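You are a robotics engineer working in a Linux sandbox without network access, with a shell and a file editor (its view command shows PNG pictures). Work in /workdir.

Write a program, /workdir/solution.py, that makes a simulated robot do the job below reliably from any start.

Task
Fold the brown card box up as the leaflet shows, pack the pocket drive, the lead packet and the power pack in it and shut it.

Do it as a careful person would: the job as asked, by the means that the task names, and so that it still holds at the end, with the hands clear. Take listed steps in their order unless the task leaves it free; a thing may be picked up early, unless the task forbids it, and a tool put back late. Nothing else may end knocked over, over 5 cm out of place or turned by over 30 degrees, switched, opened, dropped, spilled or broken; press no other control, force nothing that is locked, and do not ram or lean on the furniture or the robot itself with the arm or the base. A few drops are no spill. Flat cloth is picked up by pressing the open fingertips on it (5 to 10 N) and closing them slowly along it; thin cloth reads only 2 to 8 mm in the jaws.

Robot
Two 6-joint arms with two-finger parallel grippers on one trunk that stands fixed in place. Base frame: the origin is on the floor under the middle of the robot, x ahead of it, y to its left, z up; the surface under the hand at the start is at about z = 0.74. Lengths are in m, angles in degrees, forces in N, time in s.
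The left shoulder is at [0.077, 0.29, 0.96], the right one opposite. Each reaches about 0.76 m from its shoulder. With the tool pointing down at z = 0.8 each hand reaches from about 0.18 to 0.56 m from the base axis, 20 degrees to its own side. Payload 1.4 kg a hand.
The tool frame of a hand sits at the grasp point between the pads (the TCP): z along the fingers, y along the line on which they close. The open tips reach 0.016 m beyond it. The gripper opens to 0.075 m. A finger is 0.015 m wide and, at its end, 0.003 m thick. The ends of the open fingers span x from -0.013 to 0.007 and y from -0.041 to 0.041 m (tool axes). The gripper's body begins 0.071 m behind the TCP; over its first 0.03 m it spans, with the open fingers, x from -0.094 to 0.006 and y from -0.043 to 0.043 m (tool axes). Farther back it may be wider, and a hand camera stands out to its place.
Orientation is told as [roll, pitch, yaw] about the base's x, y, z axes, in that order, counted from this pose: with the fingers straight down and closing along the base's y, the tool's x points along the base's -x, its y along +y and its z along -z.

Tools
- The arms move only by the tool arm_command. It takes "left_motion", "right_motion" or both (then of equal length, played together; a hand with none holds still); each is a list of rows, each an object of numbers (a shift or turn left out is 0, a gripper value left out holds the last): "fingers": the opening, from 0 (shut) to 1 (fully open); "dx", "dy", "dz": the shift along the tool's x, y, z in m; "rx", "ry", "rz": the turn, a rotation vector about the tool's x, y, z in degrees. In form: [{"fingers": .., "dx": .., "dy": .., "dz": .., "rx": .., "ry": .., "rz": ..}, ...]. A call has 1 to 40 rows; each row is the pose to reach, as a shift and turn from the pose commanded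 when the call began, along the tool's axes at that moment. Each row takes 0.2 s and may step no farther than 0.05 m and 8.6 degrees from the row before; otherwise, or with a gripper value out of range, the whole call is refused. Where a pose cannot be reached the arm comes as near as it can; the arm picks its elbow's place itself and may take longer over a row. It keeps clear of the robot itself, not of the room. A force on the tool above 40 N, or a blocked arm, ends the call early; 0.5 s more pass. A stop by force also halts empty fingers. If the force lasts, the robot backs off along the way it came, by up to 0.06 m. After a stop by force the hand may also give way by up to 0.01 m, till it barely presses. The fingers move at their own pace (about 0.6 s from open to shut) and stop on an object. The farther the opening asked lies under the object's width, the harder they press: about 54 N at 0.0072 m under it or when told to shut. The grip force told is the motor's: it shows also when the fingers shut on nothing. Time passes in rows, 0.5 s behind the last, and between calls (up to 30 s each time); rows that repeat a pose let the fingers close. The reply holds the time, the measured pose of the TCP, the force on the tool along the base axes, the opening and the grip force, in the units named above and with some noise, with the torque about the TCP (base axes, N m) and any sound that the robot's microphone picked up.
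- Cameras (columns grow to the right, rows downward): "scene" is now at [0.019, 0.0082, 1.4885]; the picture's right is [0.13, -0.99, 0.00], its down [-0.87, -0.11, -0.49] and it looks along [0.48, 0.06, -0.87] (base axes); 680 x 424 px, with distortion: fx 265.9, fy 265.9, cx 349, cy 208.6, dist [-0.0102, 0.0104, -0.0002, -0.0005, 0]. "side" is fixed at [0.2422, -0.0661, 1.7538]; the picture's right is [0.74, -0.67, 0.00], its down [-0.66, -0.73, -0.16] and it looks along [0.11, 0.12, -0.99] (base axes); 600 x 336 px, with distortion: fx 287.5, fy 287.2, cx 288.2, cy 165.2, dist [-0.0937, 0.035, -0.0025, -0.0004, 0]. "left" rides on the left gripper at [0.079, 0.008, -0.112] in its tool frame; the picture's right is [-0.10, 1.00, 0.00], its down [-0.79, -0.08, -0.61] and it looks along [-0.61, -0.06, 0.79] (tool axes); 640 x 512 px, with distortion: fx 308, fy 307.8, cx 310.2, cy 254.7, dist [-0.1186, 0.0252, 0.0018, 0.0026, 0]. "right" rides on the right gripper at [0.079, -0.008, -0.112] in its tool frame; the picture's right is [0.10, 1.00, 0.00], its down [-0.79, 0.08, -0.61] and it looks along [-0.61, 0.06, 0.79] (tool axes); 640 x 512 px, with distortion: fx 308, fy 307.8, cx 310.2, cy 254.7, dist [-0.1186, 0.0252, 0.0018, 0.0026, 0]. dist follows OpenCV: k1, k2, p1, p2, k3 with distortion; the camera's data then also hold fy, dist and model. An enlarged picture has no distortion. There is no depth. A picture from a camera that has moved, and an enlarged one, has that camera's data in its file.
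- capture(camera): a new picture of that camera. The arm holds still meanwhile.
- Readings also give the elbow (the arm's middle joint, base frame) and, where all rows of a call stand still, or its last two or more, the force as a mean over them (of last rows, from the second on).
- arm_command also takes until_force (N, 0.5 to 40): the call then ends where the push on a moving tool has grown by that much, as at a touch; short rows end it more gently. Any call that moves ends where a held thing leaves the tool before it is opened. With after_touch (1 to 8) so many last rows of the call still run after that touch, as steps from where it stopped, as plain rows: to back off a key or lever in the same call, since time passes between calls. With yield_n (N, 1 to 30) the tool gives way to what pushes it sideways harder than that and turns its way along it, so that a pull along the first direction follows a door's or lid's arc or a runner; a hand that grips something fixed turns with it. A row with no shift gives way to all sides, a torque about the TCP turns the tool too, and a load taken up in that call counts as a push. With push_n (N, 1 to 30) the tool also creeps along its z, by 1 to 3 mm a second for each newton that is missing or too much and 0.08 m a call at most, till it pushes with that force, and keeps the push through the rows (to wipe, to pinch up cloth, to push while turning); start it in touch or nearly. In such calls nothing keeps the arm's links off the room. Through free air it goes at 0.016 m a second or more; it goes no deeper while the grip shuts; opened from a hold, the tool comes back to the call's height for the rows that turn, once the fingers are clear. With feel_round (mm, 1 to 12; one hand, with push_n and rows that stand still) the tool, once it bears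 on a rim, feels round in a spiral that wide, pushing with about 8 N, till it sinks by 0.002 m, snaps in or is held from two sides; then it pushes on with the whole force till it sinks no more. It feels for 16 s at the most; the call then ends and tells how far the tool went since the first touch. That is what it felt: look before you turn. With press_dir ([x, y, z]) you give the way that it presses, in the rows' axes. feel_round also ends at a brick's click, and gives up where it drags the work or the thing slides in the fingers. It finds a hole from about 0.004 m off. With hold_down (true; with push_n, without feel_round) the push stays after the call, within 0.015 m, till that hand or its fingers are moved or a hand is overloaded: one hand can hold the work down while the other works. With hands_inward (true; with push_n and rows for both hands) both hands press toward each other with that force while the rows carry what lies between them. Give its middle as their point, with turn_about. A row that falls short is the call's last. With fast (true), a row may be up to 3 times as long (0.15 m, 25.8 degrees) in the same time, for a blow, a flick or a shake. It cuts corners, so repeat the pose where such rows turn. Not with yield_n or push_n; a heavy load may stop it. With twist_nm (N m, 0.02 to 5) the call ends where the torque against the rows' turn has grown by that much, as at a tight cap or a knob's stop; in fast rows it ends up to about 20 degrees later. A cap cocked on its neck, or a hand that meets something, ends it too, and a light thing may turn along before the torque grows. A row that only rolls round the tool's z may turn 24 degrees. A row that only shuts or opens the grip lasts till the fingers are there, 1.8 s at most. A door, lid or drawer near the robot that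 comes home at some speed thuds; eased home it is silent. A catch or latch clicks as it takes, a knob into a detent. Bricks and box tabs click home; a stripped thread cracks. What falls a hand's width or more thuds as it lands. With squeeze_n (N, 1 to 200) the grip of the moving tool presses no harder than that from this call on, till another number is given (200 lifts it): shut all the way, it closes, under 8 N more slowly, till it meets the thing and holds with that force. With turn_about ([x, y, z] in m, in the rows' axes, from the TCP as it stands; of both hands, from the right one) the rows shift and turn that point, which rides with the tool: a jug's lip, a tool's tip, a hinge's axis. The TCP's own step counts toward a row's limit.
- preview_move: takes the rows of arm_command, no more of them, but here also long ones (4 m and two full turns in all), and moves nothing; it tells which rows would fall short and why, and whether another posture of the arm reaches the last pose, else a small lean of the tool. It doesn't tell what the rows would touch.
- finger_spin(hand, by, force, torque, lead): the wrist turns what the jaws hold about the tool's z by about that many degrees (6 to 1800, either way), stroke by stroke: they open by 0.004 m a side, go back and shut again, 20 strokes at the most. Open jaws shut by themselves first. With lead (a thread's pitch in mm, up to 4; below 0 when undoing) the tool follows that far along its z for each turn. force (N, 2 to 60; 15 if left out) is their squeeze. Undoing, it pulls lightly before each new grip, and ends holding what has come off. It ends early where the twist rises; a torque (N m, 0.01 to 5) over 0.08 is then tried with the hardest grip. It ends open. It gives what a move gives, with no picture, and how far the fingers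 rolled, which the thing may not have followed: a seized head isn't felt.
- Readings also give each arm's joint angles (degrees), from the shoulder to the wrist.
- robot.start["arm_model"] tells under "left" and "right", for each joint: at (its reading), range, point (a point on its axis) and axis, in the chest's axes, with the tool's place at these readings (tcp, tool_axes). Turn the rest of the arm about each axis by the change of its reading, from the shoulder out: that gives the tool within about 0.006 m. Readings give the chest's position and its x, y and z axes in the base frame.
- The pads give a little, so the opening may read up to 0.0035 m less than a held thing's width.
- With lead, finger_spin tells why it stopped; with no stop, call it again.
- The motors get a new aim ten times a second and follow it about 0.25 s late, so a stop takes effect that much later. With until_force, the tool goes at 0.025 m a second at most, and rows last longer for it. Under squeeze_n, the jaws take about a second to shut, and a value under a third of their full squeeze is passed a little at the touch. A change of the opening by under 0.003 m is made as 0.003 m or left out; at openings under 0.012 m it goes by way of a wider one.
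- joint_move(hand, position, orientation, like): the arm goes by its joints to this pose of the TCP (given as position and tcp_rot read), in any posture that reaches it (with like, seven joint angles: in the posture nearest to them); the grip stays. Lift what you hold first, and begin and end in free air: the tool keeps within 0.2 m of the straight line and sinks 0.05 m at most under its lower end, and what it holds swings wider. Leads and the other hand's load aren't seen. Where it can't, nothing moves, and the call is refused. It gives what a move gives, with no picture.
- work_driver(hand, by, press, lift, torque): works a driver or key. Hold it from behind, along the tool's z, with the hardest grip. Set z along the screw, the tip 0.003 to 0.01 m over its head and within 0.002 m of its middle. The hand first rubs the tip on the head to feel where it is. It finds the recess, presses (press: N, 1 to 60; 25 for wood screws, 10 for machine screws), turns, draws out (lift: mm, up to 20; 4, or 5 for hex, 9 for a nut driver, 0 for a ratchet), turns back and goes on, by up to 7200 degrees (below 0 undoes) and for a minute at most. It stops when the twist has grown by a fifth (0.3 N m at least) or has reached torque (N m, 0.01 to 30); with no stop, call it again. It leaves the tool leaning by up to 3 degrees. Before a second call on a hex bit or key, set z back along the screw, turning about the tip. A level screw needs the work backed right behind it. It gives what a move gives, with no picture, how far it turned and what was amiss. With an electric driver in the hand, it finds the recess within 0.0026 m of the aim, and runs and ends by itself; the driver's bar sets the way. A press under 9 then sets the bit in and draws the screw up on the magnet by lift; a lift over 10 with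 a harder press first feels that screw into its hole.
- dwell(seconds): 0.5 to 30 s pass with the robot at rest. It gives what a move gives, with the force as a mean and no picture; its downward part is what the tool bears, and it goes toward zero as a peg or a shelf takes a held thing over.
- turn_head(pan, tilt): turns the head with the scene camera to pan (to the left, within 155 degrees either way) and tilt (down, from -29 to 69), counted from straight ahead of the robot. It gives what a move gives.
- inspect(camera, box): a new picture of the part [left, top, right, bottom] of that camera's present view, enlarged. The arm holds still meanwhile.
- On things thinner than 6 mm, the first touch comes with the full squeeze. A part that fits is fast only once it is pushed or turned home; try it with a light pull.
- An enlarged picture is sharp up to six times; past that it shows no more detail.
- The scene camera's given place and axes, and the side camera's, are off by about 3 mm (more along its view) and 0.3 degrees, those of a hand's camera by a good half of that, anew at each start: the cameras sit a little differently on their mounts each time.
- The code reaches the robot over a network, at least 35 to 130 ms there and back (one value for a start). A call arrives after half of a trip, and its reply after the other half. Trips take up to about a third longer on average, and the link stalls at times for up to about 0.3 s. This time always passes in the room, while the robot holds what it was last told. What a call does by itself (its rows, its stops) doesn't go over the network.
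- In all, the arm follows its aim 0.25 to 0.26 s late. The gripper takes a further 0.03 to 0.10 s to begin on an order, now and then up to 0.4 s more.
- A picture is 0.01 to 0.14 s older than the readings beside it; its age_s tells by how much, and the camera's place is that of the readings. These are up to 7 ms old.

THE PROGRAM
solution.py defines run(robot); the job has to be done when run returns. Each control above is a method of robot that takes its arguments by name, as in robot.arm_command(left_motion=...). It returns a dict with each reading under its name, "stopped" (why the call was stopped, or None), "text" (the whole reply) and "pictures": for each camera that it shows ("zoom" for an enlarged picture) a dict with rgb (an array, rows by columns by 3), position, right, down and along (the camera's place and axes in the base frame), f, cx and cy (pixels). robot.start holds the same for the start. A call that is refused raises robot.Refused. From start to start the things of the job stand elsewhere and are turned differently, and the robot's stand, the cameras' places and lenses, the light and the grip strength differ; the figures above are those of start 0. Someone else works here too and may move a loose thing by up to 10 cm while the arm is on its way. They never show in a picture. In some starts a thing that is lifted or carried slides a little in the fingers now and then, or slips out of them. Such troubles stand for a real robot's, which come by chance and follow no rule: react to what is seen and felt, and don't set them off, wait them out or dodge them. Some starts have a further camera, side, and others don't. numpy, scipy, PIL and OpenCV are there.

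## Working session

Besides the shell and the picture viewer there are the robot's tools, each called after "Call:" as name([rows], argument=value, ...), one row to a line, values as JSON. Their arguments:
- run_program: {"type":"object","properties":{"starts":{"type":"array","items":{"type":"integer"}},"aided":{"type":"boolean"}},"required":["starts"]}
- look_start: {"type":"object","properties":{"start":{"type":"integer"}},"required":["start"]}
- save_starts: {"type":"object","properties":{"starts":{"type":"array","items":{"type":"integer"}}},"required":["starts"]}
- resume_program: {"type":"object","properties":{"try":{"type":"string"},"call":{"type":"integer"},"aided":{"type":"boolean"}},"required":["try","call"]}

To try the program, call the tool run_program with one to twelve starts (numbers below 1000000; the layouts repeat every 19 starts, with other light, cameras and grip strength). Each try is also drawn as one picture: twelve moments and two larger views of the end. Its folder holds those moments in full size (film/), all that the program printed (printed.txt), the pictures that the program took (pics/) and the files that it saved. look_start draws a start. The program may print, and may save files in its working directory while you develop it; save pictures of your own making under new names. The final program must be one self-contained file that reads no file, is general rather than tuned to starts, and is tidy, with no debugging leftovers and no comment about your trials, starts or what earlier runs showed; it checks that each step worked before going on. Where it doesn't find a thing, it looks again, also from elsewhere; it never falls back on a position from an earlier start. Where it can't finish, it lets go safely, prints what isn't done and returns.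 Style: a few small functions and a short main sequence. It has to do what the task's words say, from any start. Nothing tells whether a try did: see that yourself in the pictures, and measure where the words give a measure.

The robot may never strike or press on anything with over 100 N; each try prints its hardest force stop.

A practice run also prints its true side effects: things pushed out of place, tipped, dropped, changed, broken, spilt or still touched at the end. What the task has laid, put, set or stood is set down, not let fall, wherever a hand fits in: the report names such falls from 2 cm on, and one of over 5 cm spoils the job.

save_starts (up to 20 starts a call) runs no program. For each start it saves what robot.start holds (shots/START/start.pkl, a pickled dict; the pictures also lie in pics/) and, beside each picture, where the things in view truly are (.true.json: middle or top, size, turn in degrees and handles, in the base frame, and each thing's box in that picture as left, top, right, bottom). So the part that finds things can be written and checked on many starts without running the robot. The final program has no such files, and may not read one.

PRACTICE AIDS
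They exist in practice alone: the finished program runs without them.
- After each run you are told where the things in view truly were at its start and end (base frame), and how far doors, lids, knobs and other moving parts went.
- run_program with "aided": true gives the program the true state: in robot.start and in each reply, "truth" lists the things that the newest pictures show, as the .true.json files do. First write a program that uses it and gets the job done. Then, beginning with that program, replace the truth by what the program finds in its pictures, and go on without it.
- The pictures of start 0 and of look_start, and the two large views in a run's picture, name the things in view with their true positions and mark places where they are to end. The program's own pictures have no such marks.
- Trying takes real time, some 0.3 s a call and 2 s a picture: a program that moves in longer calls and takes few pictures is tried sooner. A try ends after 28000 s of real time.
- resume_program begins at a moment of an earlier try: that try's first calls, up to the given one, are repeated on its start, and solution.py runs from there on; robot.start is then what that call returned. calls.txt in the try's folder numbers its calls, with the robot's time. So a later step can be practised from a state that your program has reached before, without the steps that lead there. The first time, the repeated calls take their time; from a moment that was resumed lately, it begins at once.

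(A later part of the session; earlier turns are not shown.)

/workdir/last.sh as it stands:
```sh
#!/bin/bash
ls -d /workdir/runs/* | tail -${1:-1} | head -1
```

```bash
cd /workdir; cat dev/src/50_skills.py
```

```text
# ---------------------------------------------------------------- handling the card

ABOVE = 0.07
FLEX = 0.0002  # m per N that the fingertips give way unseen by the joints
PINCH = np.array([0, 0, 0.005])
SKEWS = -20, -10, 0, 10, 20


def TRACE(*a):
    pass


def rest_pose(hand):
    return pose(turn(Z, -SIGN[hand] * 62) @ turn(Y, -33) @ DOWN, (0.3, SIGN[hand] * 0.28, 1.03))


def park(rig, *hands):
    for hand in hands:
        travel(rig, hand, rest_pose(hand))
    rig.play()
    for hand in rig.adrift.intersection(hands):
        rig.jump(hand, rig.aim[hand])


def back_off(rig):
    """Let go of everything and take both hands up and away, even if they are stopped on the way."""
    for _ in range(3):
        rig.queue, rig.adrift = {hand: [] for hand in HANDS}, set(HANDS)
        with contextlib.suppress(Setback, rig.robot.Refused):
            for width, hand in sorted(((rig.reading[f'{hand}_width'], hand) for hand in HANDS), reverse=True):
                tool = rig.tool(hand)
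                if np.linalg.norm(mismatch(tool, rest_pose(hand))[:3]) > 0.03:
                    rig.add(hand, tool, 0.008)
                    rig.stay(hand, 4, MAX_OPENING if width > 0.005 else 0.014)
                    rig.add(hand, raised(tool @ pose(place=-0.04 * Z), 0.02), 0.015)
                    rig.align()
            return park(rig, *HANDS)


def finger_point(opening, side):
    """The end of one finger's pad, in the tool frame."""
    return TIP + np.multiply.outer(side * opening / 2, Y)


def set_on(tools, height, opening=0.0):
    """The poses moved up or down until the fingers' lowest point is at that height."""
    finger = hand_balls(opening)[:FINGER_BALLS]
    lowest = (carry(tools, finger[:, :3])[..., 2] - finger[:, 3]).min(-1)
    return pose(place=np.multiply.outer(height - lowest, Z)) @ tools


def raised(tools, height=ABOVE):
    return shifted(tools, Z * height)


def bending(box, crease, angle, step=15):
    """States from a crease's present angle on to the given one."""
    return [{**box, crease: a} for a in np.linspace(box[crease], angle, int(abs(angle - box[crease]) / step) + 2)]


def through(box, creases, *stages):
    """States from the present one through stages, each with an angle for every crease named."""
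    now = [box[crease] for crease in creases]
    return [box] + [{**box, **dict(zip(creases, np.maximum(now, stage)))} for stage in stages]


def frames_of(panel, states):
    return np.array([panel_frames(state)[panel] for state in states])


def follow(rig, hand, path, forces, points=TIP, openings=None, stride=3):
    """Follow a path against about these forces, learning from the lag how hard to push."""
    arm, extra, last = rig.arms[hand], 0 * Z, len(path) - 1
    points = np.broadcast_to(points, (len(path), 3))
    for k in list(range(len(path))) + [last]:
        force, point = forces[k] + extra, points[k]
        rig.add(hand, shifted(path[k], force * FLEX), 0.008, None if openings is None else openings[k], force, point)
        if (last - k) % stride == 0:
            rig.play()
            lag = carry(path[k], point) - carry(rig.tool(hand), point) + force * FLEX
            levers = arm.levers(rig.joints(hand), point)
            give = levers.T @ (levers / STIFFNESS[:, None]) + np.eye(3) * 0.0005
            extra = extra + 0.9 * np.linalg.solve(give, lag)
            extra *= min(1, (1.5 + 0.4 * np.linalg.norm(forces[k])) / np.linalg.norm(extra))
            TRACE('push', k, lag @ rig.place[:3, :3] * 1e3, force @ rig.place[:3, :3], rig.reading[f'{hand}_width'] * 1e3)
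            if np.linalg.norm(lag) > 0.02:
                raise Setback(f'something blocks the {hand} hand')


def plan_hold(rig, hand, panel, spots, others, states):
    """A pose in which the shut fingers press a panel down at one of the spots, clear of `others`."""
    grid, up = orientations(45)
    frame = panel_frames(states[-1])[panel]
    middles = carry(frame, [(*spot, CARD / 2) for spot in spots])
    tools = np.concatenate([set_on(pose(grid, middle, TIP), middle[2] + CARD / 2) for middle in middles])
    touch = FRONT + ('left front ear', 'right front ear') if panel == 'wall top' else (panel,)
    taste = np.concatenate([0.5 * degrees_between(up, Z) + 8 * rank for rank in range(len(spots))])
    states = states[:1] + states[3:]
    paths = np.stack([raised(tools)] + [tools] * (len(states) - 1), 1)
    for index, cost in itertools.islice(ranked(rig, hand, paths, taste, 0, states, touch, others), 40):
        if allowed(rig, hand, [tools[index]], 25):
            return tools[index], cost
    return None, np.inf


def holding(hand, panel='floor', x=0.0):
    """The panel and the spots on it where the other hand may hold the box down for this one."""
    return panel, [(x, -SIGN[hand] * y) for y in (0, 0.025, 0.05)]


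def choose_with_hold(rig, hand, paths, taste, opening, states, touch, held, others=None, load=0):
    """The best path for one hand together with a pose in which the other holds the box down."""
    best, hold, least, tried = None, None, np.inf, []
    for index, cost in ranked(rig, hand, paths, taste, opening, states, touch, others):
        if cost + 10 > least or len(tried) > 7:
            break
        if (all((paths[index, 1, :3, :3] * rotation).sum() < 2.9 for rotation in tried)
                and allowed(rig, hand, paths[index, -2:0:-2], load)):
            tried.append(paths[index, 1, :3, :3])
            tool, extra = (plan_hold(rig, OTHER[hand], *held, swept(rig, hand, paths[index], opening), states)
                           if held else (None, 0))
            if cost + extra < least:
                best, hold, least = index, tool, cost + extra
    if best is None:
        raise Setback(f'the hands have no clear way to the {touch[0]}')
    rig.effort = max(rig.effort, least)
    TRACE('plan', rig, hand, touch[0], least, paths[best], hold)
    return best, hold


def line_up(rig, hand, start, opening, hold, force=22):
    """Bring one hand to the start of its path while the other presses the box down."""
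    travel(rig, OTHER[hand], raised(hold), 0)
    travel(rig, hand, start, opening)
    if force:
        press(rig, OTHER[hand], hold, force)


def press(rig, hand, hold, force=22):
    rig.add(hand, raised(hold, 0.008), 0.02)
    rig.add(hand, [raised(hold, 0.001), hold], 0.004, force=[0 * Z, -force * Z])
    rig.stay(OTHER[hand], len(rig.queue[hand]) - len(rig.queue[OTHER[hand]]) - 5)


def lift_off(rig, hand, hold):
    rig.align()
    rig.add(hand, hold, 0.01)
    rig.add(hand, raised(hold), 0.025)


def plan_pry(rig, hand, ear, spot, normal, angle):
    """The path on which the lowest corner of one pad leans on a flat ear's edge and lifts it by friction."""
    opening, outward = 0.04, rig.place[:3, :3] @ unit((*normal, 0))
    along = np.cross(outward, Z)
    states = [{**rig.box, ear: a} for a in [0] * 3 + list(np.linspace(0, angle, 7))]
    frames = frames_of(ear, states)
    paths, taste, points = [], [], []
    for side, lean, tilt, sense in itertools.product((1, -1), (7, 15), range(10, 46, 5), (1, -1)):
        rotation = (turn(Z, -12 * sense) @ turn(along, -lean) @ turn(outward, tilt * sense)
                    @ np.array([-side * along, side * outward, -Z]).T)
        point = finger_point(opening, side) - X * 0.005 * np.sign(rotation[2, 0])
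        edge = carry(frames, (*spot, 0.0))
        edge[:3] += np.outer((0.007, 0.007, 0.005), outward) + np.outer((ABOVE, 0.007, 0), Z)
        paths.append(np.concatenate([pose(rotation, edge, point), [pose(rotation, edge[-1] + outward * 0.025, point)]]))
        taste.append(0.6 * abs(tilt - 15) + 3 * (lean - 7))
        points.append(point)
    paths = np.array(paths)
    paths = np.concatenate([paths, raised(paths[:, -1:], 0.04)], 1)
    best, hold = choose_with_hold(rig, hand, paths, np.array(taste), opening, states + [rig.box] * 2, (ear,), holding(hand))
    return paths[best], hold, points[best], frames[:, :3, :3] @ unit((*normal, 0)), frames[:, :3, 2]


def pry(rig, hand, ear, spot, normal, angle):
    """Lift a flat ear by its edge; if the pad slips off early, set it on again with another push."""
    path, hold, point, outward, upward = plan_pry(rig, hand, ear, spot, normal, angle)
    line_up(rig, hand, path[0], 0.04, hold)
    for push in 7.5, 9, 6, 10:
        rig.add(hand, path[1], 0.02)
        rig.play()
        rig.add(OTHER[hand], hold, 0.002, force=0.5 * push * outward[3] - 22 * Z)
        rig.add(hand, path[[2, 3, 3, 3, 3, 3]], 0.008, point=point,
                force=-np.outer((0, 0.5, 1, 1, 1, 1), push * outward[3]) - np.outer((3, 3, 3, 2, 1, 0.5), Z))
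        forces = np.array([[0.5], [1.1]] + [[1.5]] * 4) * upward[4:] - np.linspace(push, 7, 6)[:, None] * outward[4:]
        rig.add(hand, path[4], 0.003, point=point, force=forces[0])
        rig.add(hand, path[5:7], 0.006, point=point, force=forces[1:3])
        rig.play()
        lag = np.linalg.norm(carry(rig.tool(hand), point) - carry(path[6], point))
        TRACE('pry', push, lag * 1e3)
        if lag < 0.011:
            rig.add(hand, path[7:10], 0.006, point=point, force=forces[3:])
            rig.stay(hand, 2)
            break
        rig.add(hand, raised(path[1], 0.02), 0.02)
    rig.add(hand, path[10:], 0.02)
    lift_off(rig, OTHER[hand], hold)
    park(rig, hand, OTHER[hand])


def overlap(panel, frame, tools):
    """How far each ball of the shut fingers reaches through a panel from below, and how far from its crease."""
    _, point, axis, outline = PANELS[panel]
    finger, rim = hand_balls(0)[:FINGER_BALLS], ConvexHull(outline).equations
    local, radii = carry(inv(frame) @ tools, finger[:, :3]), finger[:, 3]
    beyond = np.maximum((local[..., :2] @ rim[:, :2].T + rim[:, 2]).max(-1), 0)
    depths = np.where(beyond < radii, local[..., 2] + np.sqrt(np.abs(radii ** 2 - beyond ** 2)), -0.01)
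    return depths, np.abs((local - point) @ np.cross(axis, Z))


def deepest(panel, frame, poses, count):
    """For each candidate, the greatest share from 0 to 1 at which its pose stays clear under a panel."""
    shares = np.zeros(count)
    for step in 0.5 ** np.arange(1, 6):
        shares += step * (overlap(panel, frame, poses(shares + step))[0].max(-1) < 0.0005)
    return shares


def under_edge(panel, frame, rotations, edge, outward, depth=0.011):
    """Poses with the fingertips hooked under a panel's edge, how steeply they stand to it, and their lever."""
    def hooked(shares):
        slopes = np.radians(128 * (1 - shares))
        reach = np.outer(np.cos(slopes), outward) + np.outer(np.sin(slopes), Z)
        tools = pose(rotations, carry(frame, np.r_[edge, 0] - depth * reach), TIP)
        tools[:, 2, 3] = np.maximum(tools[:, 2, 3], set_on(tools, TABLE + 0.0015)[:, 2, 3])
        return tools

    shares = deepest(panel, frame, hooked, len(rotations))
    tools = hooked(shares)
    depths, levers = overlap(panel, frame, tools)
    lever = np.where(depths > depths.max(-1, keepdims=True) - 0.002, levers, 1).min(-1)
    return tools, np.where(carry(inv(frame) @ tools, TIP)[:, 2] < 0, 128 * (1 - shares), 180), lever


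def under_raised(panel, frame, floor, rotations, edge, outward):
    """Poses with the fingertips on the table under a raised panel, and how far under it they get (0 to 1)."""
    def planted(shares):
        return set_on(pose(rotations, carry(floor, np.r_[edge, 0] - np.outer(shares, 0.02 * outward)), TIP), TABLE + 0.0015)

    shares = deepest(panel, frame, planted, len(rotations))
    return planted(shares), shares


def plan_fold(rig, hand, panel, edges, states, held, touch, sprung):
    """The path on which the shut fingers get under a panel at one of the edges and push it through the states."""
    grid, up = orientations()
    frames, paths, taste, pushes = frames_of(panel, states), [], [], []
    for edge, outward in edges:
        outward = unit((*outward, 0))
        near = (up @ frames[0, :3, :3] @ outward > -0.4) & (rig.arms[hand].inverse(
            pose(grid, carry(frames[0], (*edge, 0)), TIP))[1] > 0)
        steps, slopes, levers = map(np.array, zip(*(under_edge(panel, frame, grid[near], edge, outward) for frame in frames)))
        cost = 0.3 * degrees_between(up[near], Z) + 0.006 * (slopes ** 2).mean(0) + 2 / np.maximum(levers.min(0), 0.01)
        if sprung:
            steps[0], shares = under_raised(panel, frames[0], rig.place, grid[near], edge, outward)
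            cost += np.where((shares > 0.4) & (slopes[0] < 75), 60 * (1 - shares) + 3 * np.maximum(slopes[0] - 60, 0), np.inf)
        outside = shifted(steps[0], (0.018 + 0.012 * sprung) * unit(frames[0, :3, :3] @ (outward - Z * (not sprung)) * (1, 1, 0)))
        away = shifted(steps[-1], -0.018 * frames[-1, :3, 2])
        paths.append(np.stack([raised(outside), outside, *steps, away, raised(away)], 1))
        taste.append(np.where((slopes[0] > 105) | (slopes[1:].max(0) > 95), np.inf, cost))
        pushes.append(frames[:, :3, 2] - np.clip(slopes.T / 40 - 1, 0, 1)[..., None] * (frames[:, :3, :3] @ outward))
    paths, states = np.concatenate(paths), states[:1] * 2 + states + states[-1:] * 2
    best, hold = choose_with_hold(rig, hand, paths, np.concatenate(taste) - 45, 0, states, (panel, *touch), held)
    return paths[best], hold, np.concatenate(pushes)[best]


def fold(rig, hand, panel, edges, states, force, dwell=4, held=None, touch=(), sprung=False):
    """Push a panel through the states, at last with that force, and let the crease set."""
    path, hold, pushes = plan_fold(rig, hand, panel, edges, states, held or holding(hand), touch, sprung)
    line_up(rig, hand, path[0], 0, hold, 0 if sprung else 22)
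    rig.add(hand, path[1], 0.02)
    rig.add(hand, path[2], 0.008)
    if sprung:
        rig.add(hand, raised(path[2], -0.003), 0.003, force=-8 * Z)
        rig.align()
        high, flat = frames_of(held[0], states[:2])
        rig.add(OTHER[hand], pose(hold[:3, :3], carry(high @ inv(flat) @ hold, TIP) + 0.006 * Z, TIP), 0.02)
        rig.add(OTHER[hand], raised(hold, 0.008), 0.007)
        press(rig, OTHER[hand], hold)
        rig.align()
    follow(rig, hand, path[3:-2], pushes[1:] * force * np.linspace(0.4, 1, len(pushes) - 1)[:, None])
    rig.wait(dwell)
    rig.add(hand, path[-2], 0.008)
    rig.add(hand, path[-1], 0.02)
    lift_off(rig, OTHER[hand], hold)
    park(rig, hand, OTHER[hand])


def plan_pinch(rig, hand, panel, spots, states, held=None, swing=0, skews=(0,), touch=(), others=None, load=0):
    """The path on which the fingers pinch a panel and take it through the states.

    Where the panel swings round the line of the pinch, the hand follows only a part of that turn."""
    frames, paths, taste = frames_of(panel, states), [], []
    for (rank, spot), flip, skew, slip in itertools.product(enumerate(spots), (90, -90), skews,
                                                            (0.4, 0.6, 0.8) if swing else (0,)):
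        turns = np.add.outer(np.arange(0.0, 360, 10), np.linspace(0, -slip * swing, len(states)))
        rotations = (frames[:, :3, :3] @ turn(PANELS[panel][2], skew)
< truncated lines 296-404 >
...p, inner, 7, 0, -44), (90, top + 10, inner, 4, -4, 30)],
                 ROLL[ROLL[:, 1:3].sum(1) > min(top + inner + 15, 140)]]


def plan_roll(rig, hand, stages):
    """The path on which the far finger rolls the inner wall over while the near one backs the front wall."""
    states = [{**rig.box, **dict(zip(FRONT, angles))} for angles in stages[:, :3]]
    sides, tilts, leans = np.array(list(itertools.product((1, -1), (25, 15), range(-10, 21, 5)))).T
    steps, openings, y = [], [], 0.028 * SIGN[hand]
    for state, angle, lever in zip(states, stages[:, :3].sum(1), stages[:, 5] / 1000):
        frames, share = panel_frames(state), 1.4 if lever < 0 else np.interp(angle, (90, 170, 190, 234), (0.5, 1, 1, 0))
        rotations = rig.place[:3, :3] @ turn(X, -SIGN[hand] * leans) @ turn(Y, -tilts * share) @ turn(Z, -90 * sides) @ DOWN
        ahead = rotations[:, :, 1] * sides[:, None]
        if lever < 0:
            tips = pose(rotations, carry(frames['front wall'], (-0.109, y, 0)) - lever * ahead, TIP)
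            openings.append(np.full(len(tips), -lever))
        else:
            tips = (pose(rotations, carry(frames['inner wall'], (-0.1238 - lever, y, -0.001)), TIP) if lever
                    else under_edge('inner wall', frames['inner wall'], rotations, (-0.1645, y), -X, 0.015)[0])
            wall = carry(frames['front wall'], (-0.1165, 0, 0))
            behind = (carry(tips, TIP) - wall) @ rig.place[:3, 0] + np.interp(angle, (160, 180), (0.008, 0))
            openings.append(np.maximum(behind / (ahead @ rig.place[:3, 0]) * (angle > 135), 0.013))
        steps.append(shifted(tips, -ahead * openings[-1][:, None] / 2))
    outside = shifted(steps[0], -0.014 * rig.place[:3, 0])
    home = set_on(pose(rotations, carry(rig.place, (-0.07, y, 0)), TIP), TABLE + 0.006)
    paths = np.stack([raised(outside, 0.04), outside, *steps[1:], home, raised(home)], 1)
    best, _ = choose_with_hold(rig, hand, paths, 2 * np.abs(leans - 10) + (25 - tilts) * (3 if stages[0, 5] else 1), 0.03, states[:1] + states + states[-1:] * 2,
                               (*FRONT, 'floor', 'left front ear', 'right front ear'), None, load=5)
    openings = np.array(openings)[:, best]
    return paths[best], openings, finger_point(openings, sides[best])


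def plan_seat(rig, hand, others):
    """A pose in which the shut fingertips lie across the top of the rolled wall."""
    spots, yaws, leans, tilts = np.array(list(itertools.product(
        (0.04, 0.055, 0.07, 0.085), range(0, 360, 90), range(0, 51, 10), range(-20, 21, 10)))).T
    rotations = rig.place[:3, :3] @ turn(X, -SIGN[hand] * leans) @ turn(Y, tilts) @ turn(Z, yaws) @ DOWN
    tools = set_on(pose(rotations, carry(rig.place, -0.067 * X + np.outer(spots, SIGN[hand] * Y)), TIP), TABLE + 0.0455)
    taste = 0.8 * leans + np.abs(tilts) + 100 * spots + 10 * (yaws % 180 > 0)
    best, _ = choose_with_hold(rig, hand, np.stack([raised(tools, 0.03), tools, tools], 1), taste, 0, [{**rig.box, **TRAY}] * 3,
                               (*FRONT, f'{hand} front ear', f'{hand} side'), None, others, 30)
    return tools[best]


def plan_upright(rig, hand, which, box, others):
    """The path on which a hand pinches a side's back ear and presses that side upright by it."""
    side, ear = f'{which} side', f'{which} back ear'
    states = bending({**box, ear: 90}, side, 93, 12)
    return plan_pinch(rig, hand, ear, [ear_spot(ear)], states, None, SIGN[which] * (box[side] - 93), SKEWS,
                      others=others, load=18)[0]


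def press_upright(rig, hand, path, force=18):
    travel(rig, hand, path[0], 0.025)
    take_hold(rig, hand, path, 25)
    rig.add(hand, path[2:-1], 0.008, force=np.outer(np.linspace(3, 7, len(path) - 3), -Z), point=PINCH)
    rig.add(hand, shifted(path[-2], -force * FLEX * Z), 0.005, force=-force * Z, point=PINCH)
    rig.play()


def bear_down(rig, hand, tool, *forces):
    for force in forces:
        rig.add(hand, tool, 0.004, force=-force * Z)
    rig.stay(hand, 2)


def seat_tabs(rig, hand, grip, seat):
    """Press on the rolled wall while the hand round it drags it down with an ever lighter squeeze, until it clicks."""
    presser, clicks = OTHER[hand], rig.clicks
    travel(rig, presser, raised(seat, 0.03), 0)
    rig.add(presser, raised(seat, 0.005), 0.012)
    for force in 26, 30, 33:
        rig.stay(hand, 6, 0)
        rig.align()
        bear_down(rig, presser, seat, 0, 8, 15, force)
        bear_down(rig, hand, grip, 0, 8, 16)
        rig.play()
        for squeeze in 25, 15, 10, 6:
            rig.stay(hand, 4, 0)
            rig.play(squeeze_n=squeeze)
            TRACE('push', squeeze)
        rig.stay(hand, 3, 0.016)
        rig.add(hand, grip, 0.006)
        rig.play(squeeze_n=50)
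        TRACE('rolled', rig.reading[f'{hand}_width'] * 1e3, rig.clicks)
        bear_down(rig, presser, seat, 15)
        if rig.clicks > clicks:
            break
    return rig.clicks > clicks


def roll_over(rig, hand):
    """Roll the front wall over the ears while the other hand keeps its side upright, and seat its tabs."""
    holder, stages = OTHER[hand], roll_stages(rig.box)
    path, openings, points = plan_roll(rig, hand, stages)
    hold = plan_upright(rig, holder, holder, rig.box, swept(rig, hand, path, 0.03))
    seat = plan_seat(rig, holder, swept(rig, hand, path[-2:], 0.02))
    press_upright(rig, holder, hold)
    TRACE('push', 'held')
    travel(rig, hand, path[0], openings[0])
    rig.add(hand, path[1], 0.012)
    follow(rig, hand, path[2:-2], stages[1:, 3:5] @ rig.place[:3, (0, 2)].T, points[1:], openings[1:], 1)
    rig.add(hand, path[-2], 0.005, 0.012)
    for rise in 0, 0.001, 0.003, 0.005, 0.005:
        rig.add(hand, raised(path[-2], rise))
        rig.stay(hand, 7, 0)
        rig.play(squeeze_n=50)
        TRACE('rolled', rig.reading[f'{hand}_width'] * 1e3, rig.clicks)
        if rig.reading[f'{hand}_width'] < 0.012:
            break
    else:
        raise Setback('something is caught in the front wall')
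    rig.set_box({**rig.box, **TRAY})
    let_go(rig, holder, hold[-2])
    felt = rig.place[:3, 0] * (carry(inv(rig.place) @ rig.tool(hand), TIP)[0] + 0.0705) * 0.7
    seat, seated = shifted(seat, felt), seat_tabs(rig, hand, raised(path[-2], 0.003), shifted(seat, felt))
    rig.stay(hand, 3, 0.025 if seated else 0.06)
    rig.add(hand, path[-1], 0.015)
    lift_off(rig, holder, seat)
    if not seated:
        raise Setback('the tabs do not click home')
    travel(rig, holder, rest_pose(holder))
    rig.stay(hand, 8, 0)
    top = shifted(set_on(path[-2], TABLE + 0.0451), felt + 0.003 * rig.place[:3, 0])
    press(rig, hand, top, 25)
    rig.stay(hand, 3)
    rig.add(hand, [top, raised(top)], 0.015)
    park(rig, hand)


# Stages of shutting: the angles of back wall, lid and flap, the push backward and upward, the hand's lean
# backward, how far from the lid's edge the far finger pushes and the opening (mm).
SHUT = np.array([(0, 0, 0, 0, 0, 25, 18, 70), (65, 7, 0, -1.2, 0.6, 20, 22, 70), (80, 9, 0, -1.5, 0, 15, 28, 70),
                 (90, 12, 0, -2, -0.5, 12, 34, 70), (90, 28, 0, -2, -1, 10, 38, 74), (90, 44, 0, -1.7, -1.7, 8, 40, 74),
                 (90, 58, 0, -1.5, -2, 0, 42, 74), (90, 70, 0, -1.3, -2.2, -14, 42, 74), (90, 70, 90, 2, -2, -15, 42, 52),
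                 (90, 70, 110, 1.5, -2, -16, 42, 41), (90, 75, 108, 1, -2.5, -18, 42, 42), (90, 79, 104, 1, -3, -17, 42, 43),
                 (90, 80, 95, 0, -5, -2, 42, 48), (90, 81, 95, 0, -5, 0, 42, 74), (90, 89, 90, 0, -7, 0, 40, 74)])


def plan_shut(rig, hand):
    """The path on which the far finger swings the lid down and the near one tucks the flap in."""
    states = through(rig.box, ('back wall', 'lid', 'flap'), *SHUT[1:, :3])
    sides, across, leans = np.array(list(itertools.product((1, -1), (0, 0.02, 0.04), range(-10, 41, 10)))).T
    steps = []
    for state, (*_, tilt, depth, opening) in zip(states, SHUT):
        rotations = rig.place[:3, :3] @ turn(Y, tilt) @ turn(X, -SIGN[hand] * leans) @ turn(Z, -90 * sides) @ DOWN
        slant = np.radians(max(90 - tilt - state['back wall'] - state['lid'], 0))
        tips = np.array([0.2537, 0, 0]) - depth / 1000 * np.array([np.cos(slant), 0, np.sin(slant)]) + np.outer(across, SIGN[hand] * Y)
        steps.append(pose(rotations, carry(panel_frames(state)['lid'], tips), finger_point(opening / 1000, sides)))
    outside = shifted(steps[0], 0.015 * rig.place[:3, 0])
    paths = np.stack([raised(outside), outside, *steps[1:], raised(steps[-1])], 1)
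    best, hold = choose_with_hold(rig, hand, paths, 0.4 * np.abs(leans) + 500 * across, 0.074, states[:1] + states + states[-1:],
                                  ('lid', 'flap', *FRONT, 'left front ear', 'right front ear'),
                                  ('wall top', [(-0.119, -SIGN[hand] * y) for y in (0.086, 0.075, 0.05)]))
    return paths[best], hold, finger_point(SHUT[:, 7] / 1000, sides[best])


def shut(rig, hand):
    path, hold, points = plan_shut(rig, hand)
    line_up(rig, hand, path[0], 0.07, hold, 25)
    rig.add(hand, path[1], 0.015)
    rig.play(squeeze_n=40)
    TRACE('push', 'held')
    follow(rig, hand, path[2:-1], SHUT[1:, 3:5] @ rig.place[:3, (0, 2)].T, points[1:], SHUT[1:, 7] / 1000, 1)
    rig.add(hand, path[-2], 0.005)
    rig.add(hand, path[-1], 0.012)
    lift_off(rig, OTHER[hand], hold)
    park(rig, hand, OTHER[hand])


# ---------------------------------------------------------------- handling the things

def plan_carry(rig, name, goals, into_box):
    """The hand, the grip's width and the tool poses to take a thing up and set it down at one of the goals."""
    (frame, half), lift = rig.things[name], 0.056 if into_box else 0.015
    paths, taste, widths = [], [], []
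    beside_wall = carry(rig.place, np.clip(carry(inv(rig.place), frame[:3, 3]), (-0.12, -0.17, 0), (0, 0.17, 0)))
    for yaw, pitch in itertools.product(range(0, 360, 90), range(-50, 51, 5)):
        width = 2 * half[0 if yaw % 180 else 1]
        if width < MAX_OPENING - 0.012:
            grasp = set_on(frame @ pose(turn(Z, yaw) @ turn(Y, pitch) @ DOWN, point=(0, 0, 0.008)), TABLE + 0.006)
            for (rank, goal), half_turn in itertools.product(enumerate(goals), (0, 180)):
                drop = goal @ pose(turn(Z, half_turn), Z * half[2]) @ inv(frame) @ grasp
                entry = shifted(drop, (beside_wall - goal[:3, 3]) * into_box)
                paths.append([raised(grasp), grasp, *raised(np.array([grasp, entry, drop]), lift), drop, raised(drop)])
                swing = np.degrees(np.linalg.norm(mismatch(drop, grasp)[3:]))
                taste.append(0.8 * abs(pitch) + 0.1 * swing + 3 * rank + 1000 * (width - 2 * half[1]))
                widths.append(width)
    paths, plans = np.array(paths), []
    for hand, width in itertools.product(HANDS, set(widths)):
        choices = ranked(rig, hand, paths, np.where(np.array(widths) == width, taste, np.inf), width + 0.005,
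                         touch=(name, 'left side', 'right side'))
        plans += [(cost, hand, width, paths[best]) for best, cost in itertools.islice(choices, 1)]
    if not plans:
        raise Setback(f'no hand has a clear way to the {name}')
    cost, *plan = min(plans, key=lambda plan: plan[0])
    rig.effort = max(rig.effort, cost)
    TRACE('plan', rig, plan[0], name, cost, plan[2][3:], None)
    return plan


def look_down(rig, hand, name, expected, sureness):
    """See a thing from close above; return the motion that takes it from where it was expected, if it is there."""
    frame, score = spot_thing(take_view(rig, hand, square(expected, 0.09, 0.03)), name, expected, 0.02, 16)
    TRACE('thing', rig, name, hand, score, frame, expected)
    if score > sureness * THINGS[name][1] and np.linalg.norm(frame[:3, 3] - expected[:3, 3]) < 0.015:
        return frame @ inv(expected)
    return None


def lower(rig, hand, tool):
    """Go down to a pose in stages, and no farther than to anything in the way."""
    for height in 0.028, 0.018, 0.008, 0:
        if rig.tool(hand)[2, 3] > tool[2, 3] + height + 0.004 or not height:
            rig.add(hand, raised(tool, height), 0.012)
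            rig.play()
            if height and rig.tool(hand)[2, 3] > tool[2, 3] + height + 0.004:
                raise Setback(f'something is under the {hand} hand')


def holds(rig, hand, width):
    return abs(rig.reading[f'{hand}_width'] - width) < 0.006


def take_up(rig, hand, name, width, path):
    """Grip a thing at the start of a path, which is corrected by what the hand sees on the way."""
    travel(rig, hand, path[0], min(width + 0.025, MAX_OPENING))
    for height in ABOVE, 0.03:
        rig.add(hand, raised(path[1], height), 0.015)
        rig.play()
        change = look_down(rig, hand, name, footing(rig, name), 0.5)
        if change is None:
            raise Setback(f'the {name} has moved')
        path[:3] = change @ path[:3]
        note_thing(rig, name, change @ footing(rig, name))
    lower(rig, hand, path[1])
    rig.stay(hand, 5, 0)
    rig.play(squeeze_n=12)
    TRACE('grip', name, width * 1e3, rig.reading[f'{hand}_width'] * 1e3)


def carry_over(rig, hand, name, width, path, into_box):
    """Carry a gripped thing down to its goal, allowing for its slide in the fingers and the box's on the mat."""
    in_hand, place = inv(path[1]) @ footing(rig, name), rig.place
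    for tools in path[2], path[3:5]:
        if holds(rig, hand, width):
            rig.add(hand, tools, 0.02)
            rig.play()
    if not holds(rig, hand, width):
        raise Setback(f'the {name} is not in the fingers')
    goal, tool = path[5] @ in_hand, path[5]
    if into_box:
        slide = look_down(rig, hand, name, path[4] @ in_hand, 1)
        in_hand = in_hand if slide is None else inv(path[4]) @ slide @ path[4] @ in_hand
        observe(rig)
        if np.linalg.norm(mismatch(rig.place, place) * (1, 1, 1, 0, 0, 0.1)) > 0.025:
            raise Setback('the box has moved')
        goal = rig.place @ inv(place) @ goal
        tool = goal @ inv(in_hand)
        rig.add(hand, raised(tool, path[4][2, 3] - tool[2, 3]), 0.012)
    lower(rig, hand, tool)
    note_thing(rig, name, goal)
    return tool


def set_down(rig, hand, tool, width):
    rig.add(hand, tool, 0.012)
    rig.stay(hand, 1)
    rig.stay(hand, 4, width + 0.006)
    rig.add(hand, raised(tool), 0.02)
    park(rig, hand)


def move_thing(rig, name, goals, into_box=False):
    """Take a thing up and set it down at a goal; if it can't get there, put it back."""
    hand, width, path = plan_carry(rig, name, goals, into_box)
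    take_up(rig, hand, name, width, path)
    try:
        tool = carry_over(rig, hand, name, width, path, into_box)
    except Setback:
        if holds(rig, hand, width):
            now = rig.tool(hand)
            rig.add(hand, [raised(now, path[2][2, 3] - now[2, 3]), path[3], path[2]], 0.015)
            set_down(rig, hand, path[1], width)
        raise
    set_down(rig, hand, tool, width)
```

Call:
resume_program(try="068_start38", call=178, aided=true)

```text
start 38: the program ran to its end; ended at 486 s after 33 calls; force stops 0; side effects: none; picture: runs/069_start38/film.png
truly, at the start (base frame, m): brown card box middle [0.368, 0.021, 0.741], turned -106.0 degrees; pocket drive middle [0.368, -0.213, 0.748], turned 147.0 degrees; brown card box inside top [0.37, 0.02, 0.743], turned -106.0 degrees; lead packet middle [0.513, -0.221, 0.751], turned 63.0 degrees; power pack middle [0.315, 0.229, 0.753], turned -51.0 degrees; brown card box left front ear middle [0.307, 0.161, 0.741], turned to -0.0 degrees (shut 90.0, open 0.0); brown card box front wall middle [0.276, 0.047, 0.741], turned to -0.0 degrees (shut 90.0, open 0.0); brown card box wall top middle [0.252, 0.054, 0.741], turned to -0.0 degrees (shut 90.0, open 0.0); brown card box inner wall middle [0.229, 0.061, 0.741], turned to 0.0 degrees (shut 90.0, open 0.0); brown card box left side middle [0.401, 0.134, 0.741], turned to 0.0 degrees (shut 90.0, open 0.0); brown card box left back ear middle [0.492, 0.108, 0.741], turned to 0.0 degrees (shut 90.0, open 0.0); brown card box right front ear middle [0.242, -0.065, 0.741], turned to -0.0 degrees (shut 90.0, open 0.0); brown card box back wall middle [0.46, -0.006, 0.741], turned to -0.0 degrees (shut 90.0, open 0.0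); brown card box right side middle [0.336, -0.093, 0.741], turned to 0.0 degrees (shut 90.0, open 0.0); blue usb lead middle [0.405, 0.315, 0.743]; blue usb plug middle [0.25, 0.328, 0.744], turned -90.0 degrees
truly, at the end (base frame, m): brown card box middle [0.388, -0.015, 0.742], turned -36.0 degrees; pocket drive middle [0.451, -0.245, 0.748], turned -179.0 degrees; brown card box inside top [0.389, -0.014, 0.743], turned -36.0 degrees; lead packet middle [0.568, -0.245, 0.751], turned 0.0 degrees; power pack middle [0.295, 0.248, 0.753], turned 0.0 degrees; blue usb plug middle [0.25, 0.328, 0.744], turned -90.0 degrees; red usb plug middle [0.25, 0.37, 0.744], turned -90.0 degrees; blue usb lead middle [0.405, 0.315, 0.743]; red usb lead middle [0.405, 0.357, 0.743]; brown card box left lid wing middle [0.413, 0.201, 0.742], turned to 0.0 degrees (shut 90.0, open 0.0); brown card box wall top middle [0.346, -0.073, 0.785], turned to 86.2 degrees (shut 90.0, open 0.0); brown card box right front ear middle [0.402, -0.114, 0.764], turned to 89.5 degrees (shut 90.0, open 0.0); brown card box left back ear middle [0.372, 0.084, 0.763], turned to 90.5 degrees (shut 90.0, open 0.0); brown card box front wall middle [0.344, -0.075, 0.763], turned to 89.3 degrees (shut 90.0, open 0.0); brown card box inner wall middle [0.348, -0.069, 0.764], turned to 92.9 degrees (shut 90.0, open 0.0); usb hub middle [0.323, 0.5, 0.764], turned -90.0 degrees
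truly, parts that move: brown card box left front ear turns from 90 (shut) to 0 (open) degrees: -0 at the start, -0 to 155.3 on the way, 89.5 at the end; brown card box front wall turns from 90 (shut) to 0 (open) degrees: -0 at the start, -0 to 90 on the way, 89.3 at the end; brown card box wall top turns from 90 (shut) to 0 (open) degrees: -0 at the start, -0 to 97.9 on the way, 86.2 at the end; brown card box inner wall turns from 90 (shut) to 0 (open) degrees: 0 at the start, 0 to 110 on the way, 92.9 at the end; brown card box left side turns from 90 (shut) to 0 (open) degrees: 0 at the start, -5.5 to 92.2 on the way, 88.8 at the end; brown card box left back ear turns from 90 (shut) to 0 (open) degrees: 0 at the start, -0.1 to 160.3 on the way, 90.5 at the end; brown card box right front ear turns from 90 (shut) to 0 (open) degrees: -0 at the start, -23.9 to 137.7 on the way, 89.5 at the end; brown card box back wall turns from 90 (shut) to 0 (open) degrees: -0 at the start, -1 to 13.7 on the way, -0.1 at the end
```

```bash
cd /workdir; cat $(./last.sh)/log.txt | cut -c1-220; sed -n 290,410p dev/src/50_skills.py
```

```text
  plan r fw 13 up -22,-9 cam 0,100 tip -144,-28,44 | False
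  plan l lbe 16 up 0,41 cam 0,91 tip 71,85,32 | False
  plan l fw 57 up 34,32 cam -94,12 tip -67,85,47 | False
181 pushheld fw=14.4 wt=35.0 iw=nan w=0.0 g=0.2 tip [-259.9  -85.8  274.4] up [-31.   -4.8] box [-3.  -2.2] 0 clicks 0
      presser [70.4 63.5 10.2] [-2.3, 1.5, 15.2] [1.4, 0.7, -0.7]
rolled 8.8 0
193 rolled fw=90.0 wt=70.1 iw=110.0 w=8.8 g=31.9 tip [-69.  -24.8  11.5] up [-0.5 -6.4] box [-1.6 -2.4] 0 clicks 0
      presser [70.6 63.4 10.2] [-1.2, 0.9, 14.4] [-2.2, -1.6, 9.9]
197 push25 fw=89.8 wt=74.8 iw=105.6 w=8.8 g=32.6 tip [-70.2 -25.6  10.1] up [-0.3 -5.8] box [-1.6 -2.4] 0 clicks 0
      presser [-59.8  90.5  39.2] [-1.1, -0.4, 20.7] [2.0, 1.0, 14.1]
199 push15 fw=89.7 wt=75.6 iw=104.7 w=8.8 g=32.5 tip [-70.3 -25.7  10.1] up [-0.3 -5.7] box [-1.6 -2.4] 0 clicks 0
      presser [-59.9  90.5  39.2] [-0.2, -1.1, 19.8] [1.3, 1.5, 14.1]
201 push10 fw=89.7 wt=76.4 iw=104.0 w=8.8 g=32.2 tip [-70.4 -25.7  10. ] up [-0.3 -5.7] box [-2.5 -3. ] 0 clicks 0
      presser [-59.9  90.4  39.1] [-1.7, -0.9, 19.5] [0.4, 1.0, 13.5]
203 push6 fw=89.7 wt=77.3 iw=103.1 w=8.8 g=32.9 tip [-70.2 -25.6   9.9] up [-0.3 -5.7] box [-2.5 -3. ] 0 clicks 0
      presser [-59.8  90.4  39. ] [-1.1, -1.4, 18.8] [1.5, 0.7, 13.1]
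    204 heard: click, click
rolled 15.6 1
205 rolled fw=90.0 wt=85.2 iw=93.8 w=15.6 g=0.2 tip [-69.1 -28.5   8.6] up [-0.1 -4.8] box [-2.5 -3. ] 0 clicks 1
      presser [-59.1  90.5  38.4] [1.1, -0.8, 16.3] [-1.6, -1.7, -0.6]
210 SEEN 0.87 fw=90 iw=92 lbe=88 lfe=90 ls=90 rbe=85 rfe=90 rs=90 wt=87 at [389.  -12.2] 53.8
211 end fw=89.3 wt=86.2 iw=92.9 w=0.0 g=41.3 tip [-261.7  -85.2  276.2] up [-30.7  -4.2] box [-2.8 -0.8] 0 clicks 1
    Where the panel swings round the line of the pinch, the hand follows only a part of that turn."""
    frames, paths, taste = frames_of(panel, states), [], []
    for (rank, spot), flip, skew, slip in itertools.product(enumerate(spots), (90, -90), skews,
                                                            (0.4, 0.6, 0.8) if swing else (0,)):
        turns = np.add.outer(np.arange(0.0, 360, 10), np.linspace(0, -slip * swing, len(states)))
        rotations = (frames[:, :3, :3] @ turn(PANELS[panel][2], skew)
                     @ turn(Z, turns.ravel()).reshape(*turns.shape, 3, 3) @ turn(X, flip))
        tools = pose(rotations, carry(frames, (*spot, CARD / 2)), PINCH)[rotations[..., 2, 2].max(1) < -0.4]
        backed = tools[:, [0, -1]] @ pose(place=-0.05 * Z)
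        paths.append(np.concatenate([backed[:, :1], tools, backed[:, 1:]], 1))
        taste.append(0.5 * degrees_between(-tools[..., :3, 2], Z).mean(1) + abs(skew) + 20 * slip + 5 * rank)
    paths = np.concatenate(paths)
    states = states[:1] + states + states[-1:]
    best, hold = choose_with_hold(rig, hand, paths, np.concatenate(taste), 0.025, states, (panel, *touch), held, others, load)
    return paths[best], hold


def take_hold(rig, hand, path, squeeze):
    rig.add(hand, path[1], 0.015)
    rig.align()
    rig.stay(hand, 4, 0)
    rig.play(squeeze_n=squeeze)


def let_go(rig, hand, tool):
    rig.add(hand, tool, 0.008)
    rig.stay(hand, 3, 0.025)
    rig.add(hand, tool @ pose(place=-0.05 * Z), 0.02)


def directions(path, point=PINCH):
    return unit(np.gradient(carry(path, point), axis=0))


def ear_spot(ear):
    return np.sign(PANELS[ear][3][0]) * (0.1036, 0.123)


def raise_side(rig, side, angle):
    """Pinch a side's upright back ear and swing the side up by it."""
    hand = side.split()[0]
    ear = f'{hand} back ear'
    states = bending({**rig.box, ear: 90}, side, angle, 12)
    swing = SIGN[hand] * (rig.box[side] - angle)
    path, hold = plan_pinch(rig, hand, ear, [ear_spot(ear)], states, holding(hand), swing, SKEWS)
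    line_up(rig, hand, path[0], 0.025, hold)
    take_hold(rig, hand, path, 10)
    forces = directions(path[1:-1]) * np.linspace(4, 3 + angle / 15, len(states))[:, None]
    follow(rig, hand, path[2:-1], forces[1:], PINCH)
    rig.wait(4)
    rig.add(hand, path[-2:-4:-1], 0.008)
    let_go(rig, hand, path[max(len(path) - 5, 1)])
    lift_off(rig, OTHER[hand], hold)
    park(rig, hand, OTHER[hand])


def way_to(start, goal):
    """Level poses from one to another, close enough together to be checked."""
    change = inv(start) @ goal
    count = int(max(abs(yaw_of(change)) / 15, np.linalg.norm(change[:3, 3]) / 0.03)) + 2
    return [start @ flat_pose(*change[:2, 3] * s, yaw_of(change) * s, 0) for s in np.linspace(0, 1, count)]


def slide_box(rig, hand, panel, spots, goal):
    """Pinch an upright panel and slide the whole box by it."""
    states = [{**rig.box, 'floor': place} for place in way_to(rig.place, goal)]
    path, _ = plan_pinch(rig, hand, panel, spots, states, skews=SKEWS)
    travel(rig, hand, path[0], 0.025)
    take_hold(rig, hand, path, 30)
    rig.add(hand, path[2:-1], 0.012)
    rig.stay(hand, 2)
    let_go(rig, hand, path[-2])
    rig.set_box(states[-1])
    park(rig, hand)


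def tip_floor(rig, hand, panel, spots, held, angle, force, touch=()):
    """Bend a flat wall's crease: one hand presses that wall down, the other swings the floor up."""
    wall = held[0]
    states = [{**state, 'floor': rig.place @ hinge(wall, -state[wall])}
              for state in bending({**rig.box, wall: 0}, wall, angle, 10)]
    rim = np.concatenate([outline_points(panel_frames(state)) for state in states])
    rig.effort = 4000 * (PLATE[1][0] + 0.005 - rim[rim[:, 2] > PLATE[0][2], 0].min(initial=1))
    if rig.effort > 100:
        raise Setback('the card has no room to swing')
    swing = SIGN[hand] * angle * wall.endswith('side') + np.sign(PANELS[panel][1][1]) * angle * (wall == 'back wall')
    path, hold = plan_pinch(rig, hand, panel, spots, states, held, -swing, SKEWS, touch)
    line_up(rig, hand, path[0], 0.025, hold)
    take_hold(rig, hand, path, 18)
    forces = directions(path[1:-1]) * force * np.linspace(0.4, 1, len(states))[:, None]
    follow(rig, hand, path[2:-1], forces[1:], PINCH)
    rig.wait(3)
    half = len(states) // 2 + 1
    rig.add(hand, path[-2:half - 1:-1], 0.012)
    lift_off(rig, OTHER[hand], hold)
    rig.align()
    rig.add(hand, path[half:0:-1], 0.012)
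    let_go(rig, hand, path[1])
    park(rig, hand, OTHER[hand])


# Stages of the roll: the three front creases' angles, the push backward and upward, and how far from
# its crease the inner wall is pushed (mm; 0 is at its edge, less is the opening while the near finger pushes).
ROLL = np.array([(6, 33, 2, 0, 0, 0), (20, 42, 6, 2, 1, 0), (42, 54, 8, 3, 0.5, 0), (58, 62, 9, 3.5, -1.5, 0),
                 (74, 68, 10, 3, -3, 0), (88, 72, 10, 2, -5, 29), (90, 78, 16, 1, -6, 30), (90, 80, 32, 0, -6, 31),
                 (90, 82, 48, 0, -4, 34), (90, 84, 60, 0, -2, 42)])


def roll_stages(box):
    """The stages of the roll; a wall that is curled already is first stood up by the near finger."""
    wall, top, inner = (box[crease] for crease in FRONT)
    if top + inner < 75:
        return ROLL
    standing_up = [(angle, top, inner, 3 + angle / 20, 0, -70) for angle in np.linspace(wall, 90, 3)]
    return np.r_[standing_up, [(90, top, inner, 7, 0, -44), (90, top + 10, inner, 4, -4, 30)],
                 ROLL[ROLL[:, 1:3].sum(1) > min(top + inner + 15, 140)]]


def plan_roll(rig, hand, stages):
    """The path on which the far finger rolls the inner wall over while the near one backs the front wall."""
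    states = [{**rig.box, **dict(zip(FRONT, angles))} for angles in stages[:, :3]]
```

Call:
resume_program(try="068_start44", call=189, aided=true)

```text
start 44: the program ran to its end; ended at 521 s after 33 calls; force stops 0; side effects: none; picture: runs/070_start44/film.png
truly, at the start (base frame, m): brown card box middle [0.307, 0.045, 0.741], turned -101.0 degrees; pocket drive middle [0.267, -0.172, 0.748], turned -70.0 degrees; brown card box inside top [0.308, 0.045, 0.743], turned -101.0 degrees; lead packet middle [0.569, -0.171, 0.751], turned 143.0 degrees; power pack middle [0.44, 0.293, 0.753], turned -90.0 degrees; brown card box left side middle [0.33, 0.161, 0.741], turned to 0.0 degrees (shut 90.0, open 0.0); brown card box left front ear middle [0.234, 0.18, 0.741], turned to -0.0 degrees (shut 90.0, open 0.0); brown card box left back ear middle [0.423, 0.142, 0.741], turned to 0.0 degrees (shut 90.0, open 0.0); brown card box front wall middle [0.213, 0.064, 0.741], turned to -0.0 degrees (shut 90.0, open 0.0); brown card box back wall middle [0.401, 0.027, 0.741], turned to -0.0 degrees (shut 90.0, open 0.0); brown card box wall top middle [0.188, 0.069, 0.741], turned to -0.0 degrees (shut 90.0, open 0.0); brown card box inner wall middle [0.164, 0.074, 0.741], turned to 0.0 degrees (shut 90.0, open 0.0); brown card box right side middle [0.284, -0.071, 0.741], turned to 0.0 degrees (shut 90.0, open 0.0); brown card box right back ear middle [0.377, -0.089, 0.741], turned to 0.0 degrees (shut 90.0, open 0.0); brown card box left lid wing middle [0.513, 0.115, 0.741], turned to 0.0 degrees (shut 90.0, open 0.0); brown card box lid middle [0.489, 0.009, 0.741], turned to 0.0 degrees (shut 90.0, open 0.0)
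truly, at the end (base frame, m): brown card box middle [0.363, 0.005, 0.742], turned -34.0 degrees; pocket drive middle [0.444, -0.195, 0.748], turned 0.0 degrees; brown card box inside top [0.363, 0.007, 0.743], turned -34.0 degrees; lead packet middle [0.565, -0.196, 0.751], turned 180.0 degrees; power pack middle [0.292, 0.296, 0.753], turned -179.0 degrees; brown card box left lid wing middle [0.378, 0.223, 0.742], turned to 0.0 degrees (shut 90.0, open 0.0); blue usb lead middle [0.355, 0.365, 0.743]; blue usb plug middle [0.2, 0.378, 0.744], turned -90.0 degrees; red usb lead middle [0.355, 0.407, 0.743]; brown card box left back ear middle [0.342, 0.105, 0.763], turned to 90.3 degrees (shut 90.0, open 0.0); red usb plug middle [0.2, 0.42, 0.744], turned -90.0 degrees; brown card box wall top middle [0.323, -0.053, 0.785], turned to 80.7 degrees (shut 90.0, open 0.0); brown card box right front ear middle [0.381, -0.092, 0.764], turned to 89.5 degrees (shut 90.0, open 0.0); brown card box left side middle [0.282, 0.06, 0.763], turned to 88.6 degrees (shut 90.0, open 0.0); brown card box lid middle [0.467, 0.16, 0.741], turned to 0.0 degrees (shut 90.0, open 0.0); brown card box front wall middle [0.321, -0.056, 0.763], turned to 89.4 degrees (shut 90.0, open 0.0)
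truly, parts that move: brown card box left side turns from 90 (shut) to 0 (open) degrees: 0 at the start, -6.6 to 92.2 on the way, 88.6 at the end; brown card box left front ear turns from 90 (shut) to 0 (open) degrees: -0 at the start, -0 to 154.3 on the way, 89.7 at the end; brown card box left back ear turns from 90 (shut) to 0 (open) degrees: 0 at the start, 0 to 158 on the way, 90.3 at the end; brown card box front wall turns from 90 (shut) to 0 (open) degrees: -0 at the start, -0 to 90.4 on the way, 89.4 at the end; brown card box back wall turns from 90 (shut) to 0 (open) degrees: -0 at the start, -0.8 to 12.2 on the way, -0 at the end; brown card box wall top turns from 90 (shut) to 0 (open) degrees: -0 at the start, -0 to 80.7 on the way, 80.7 at the end; brown card box inner wall turns from 90 (shut) to 0 (open) degrees: 0 at the start, 0 to 110.8 on the way, 98.2 at the end; brown card box right side turns from 90 (shut) to 0 (open) degrees: 0 at the start, 0 to 141.5 on the way, 88.7 at the end
```

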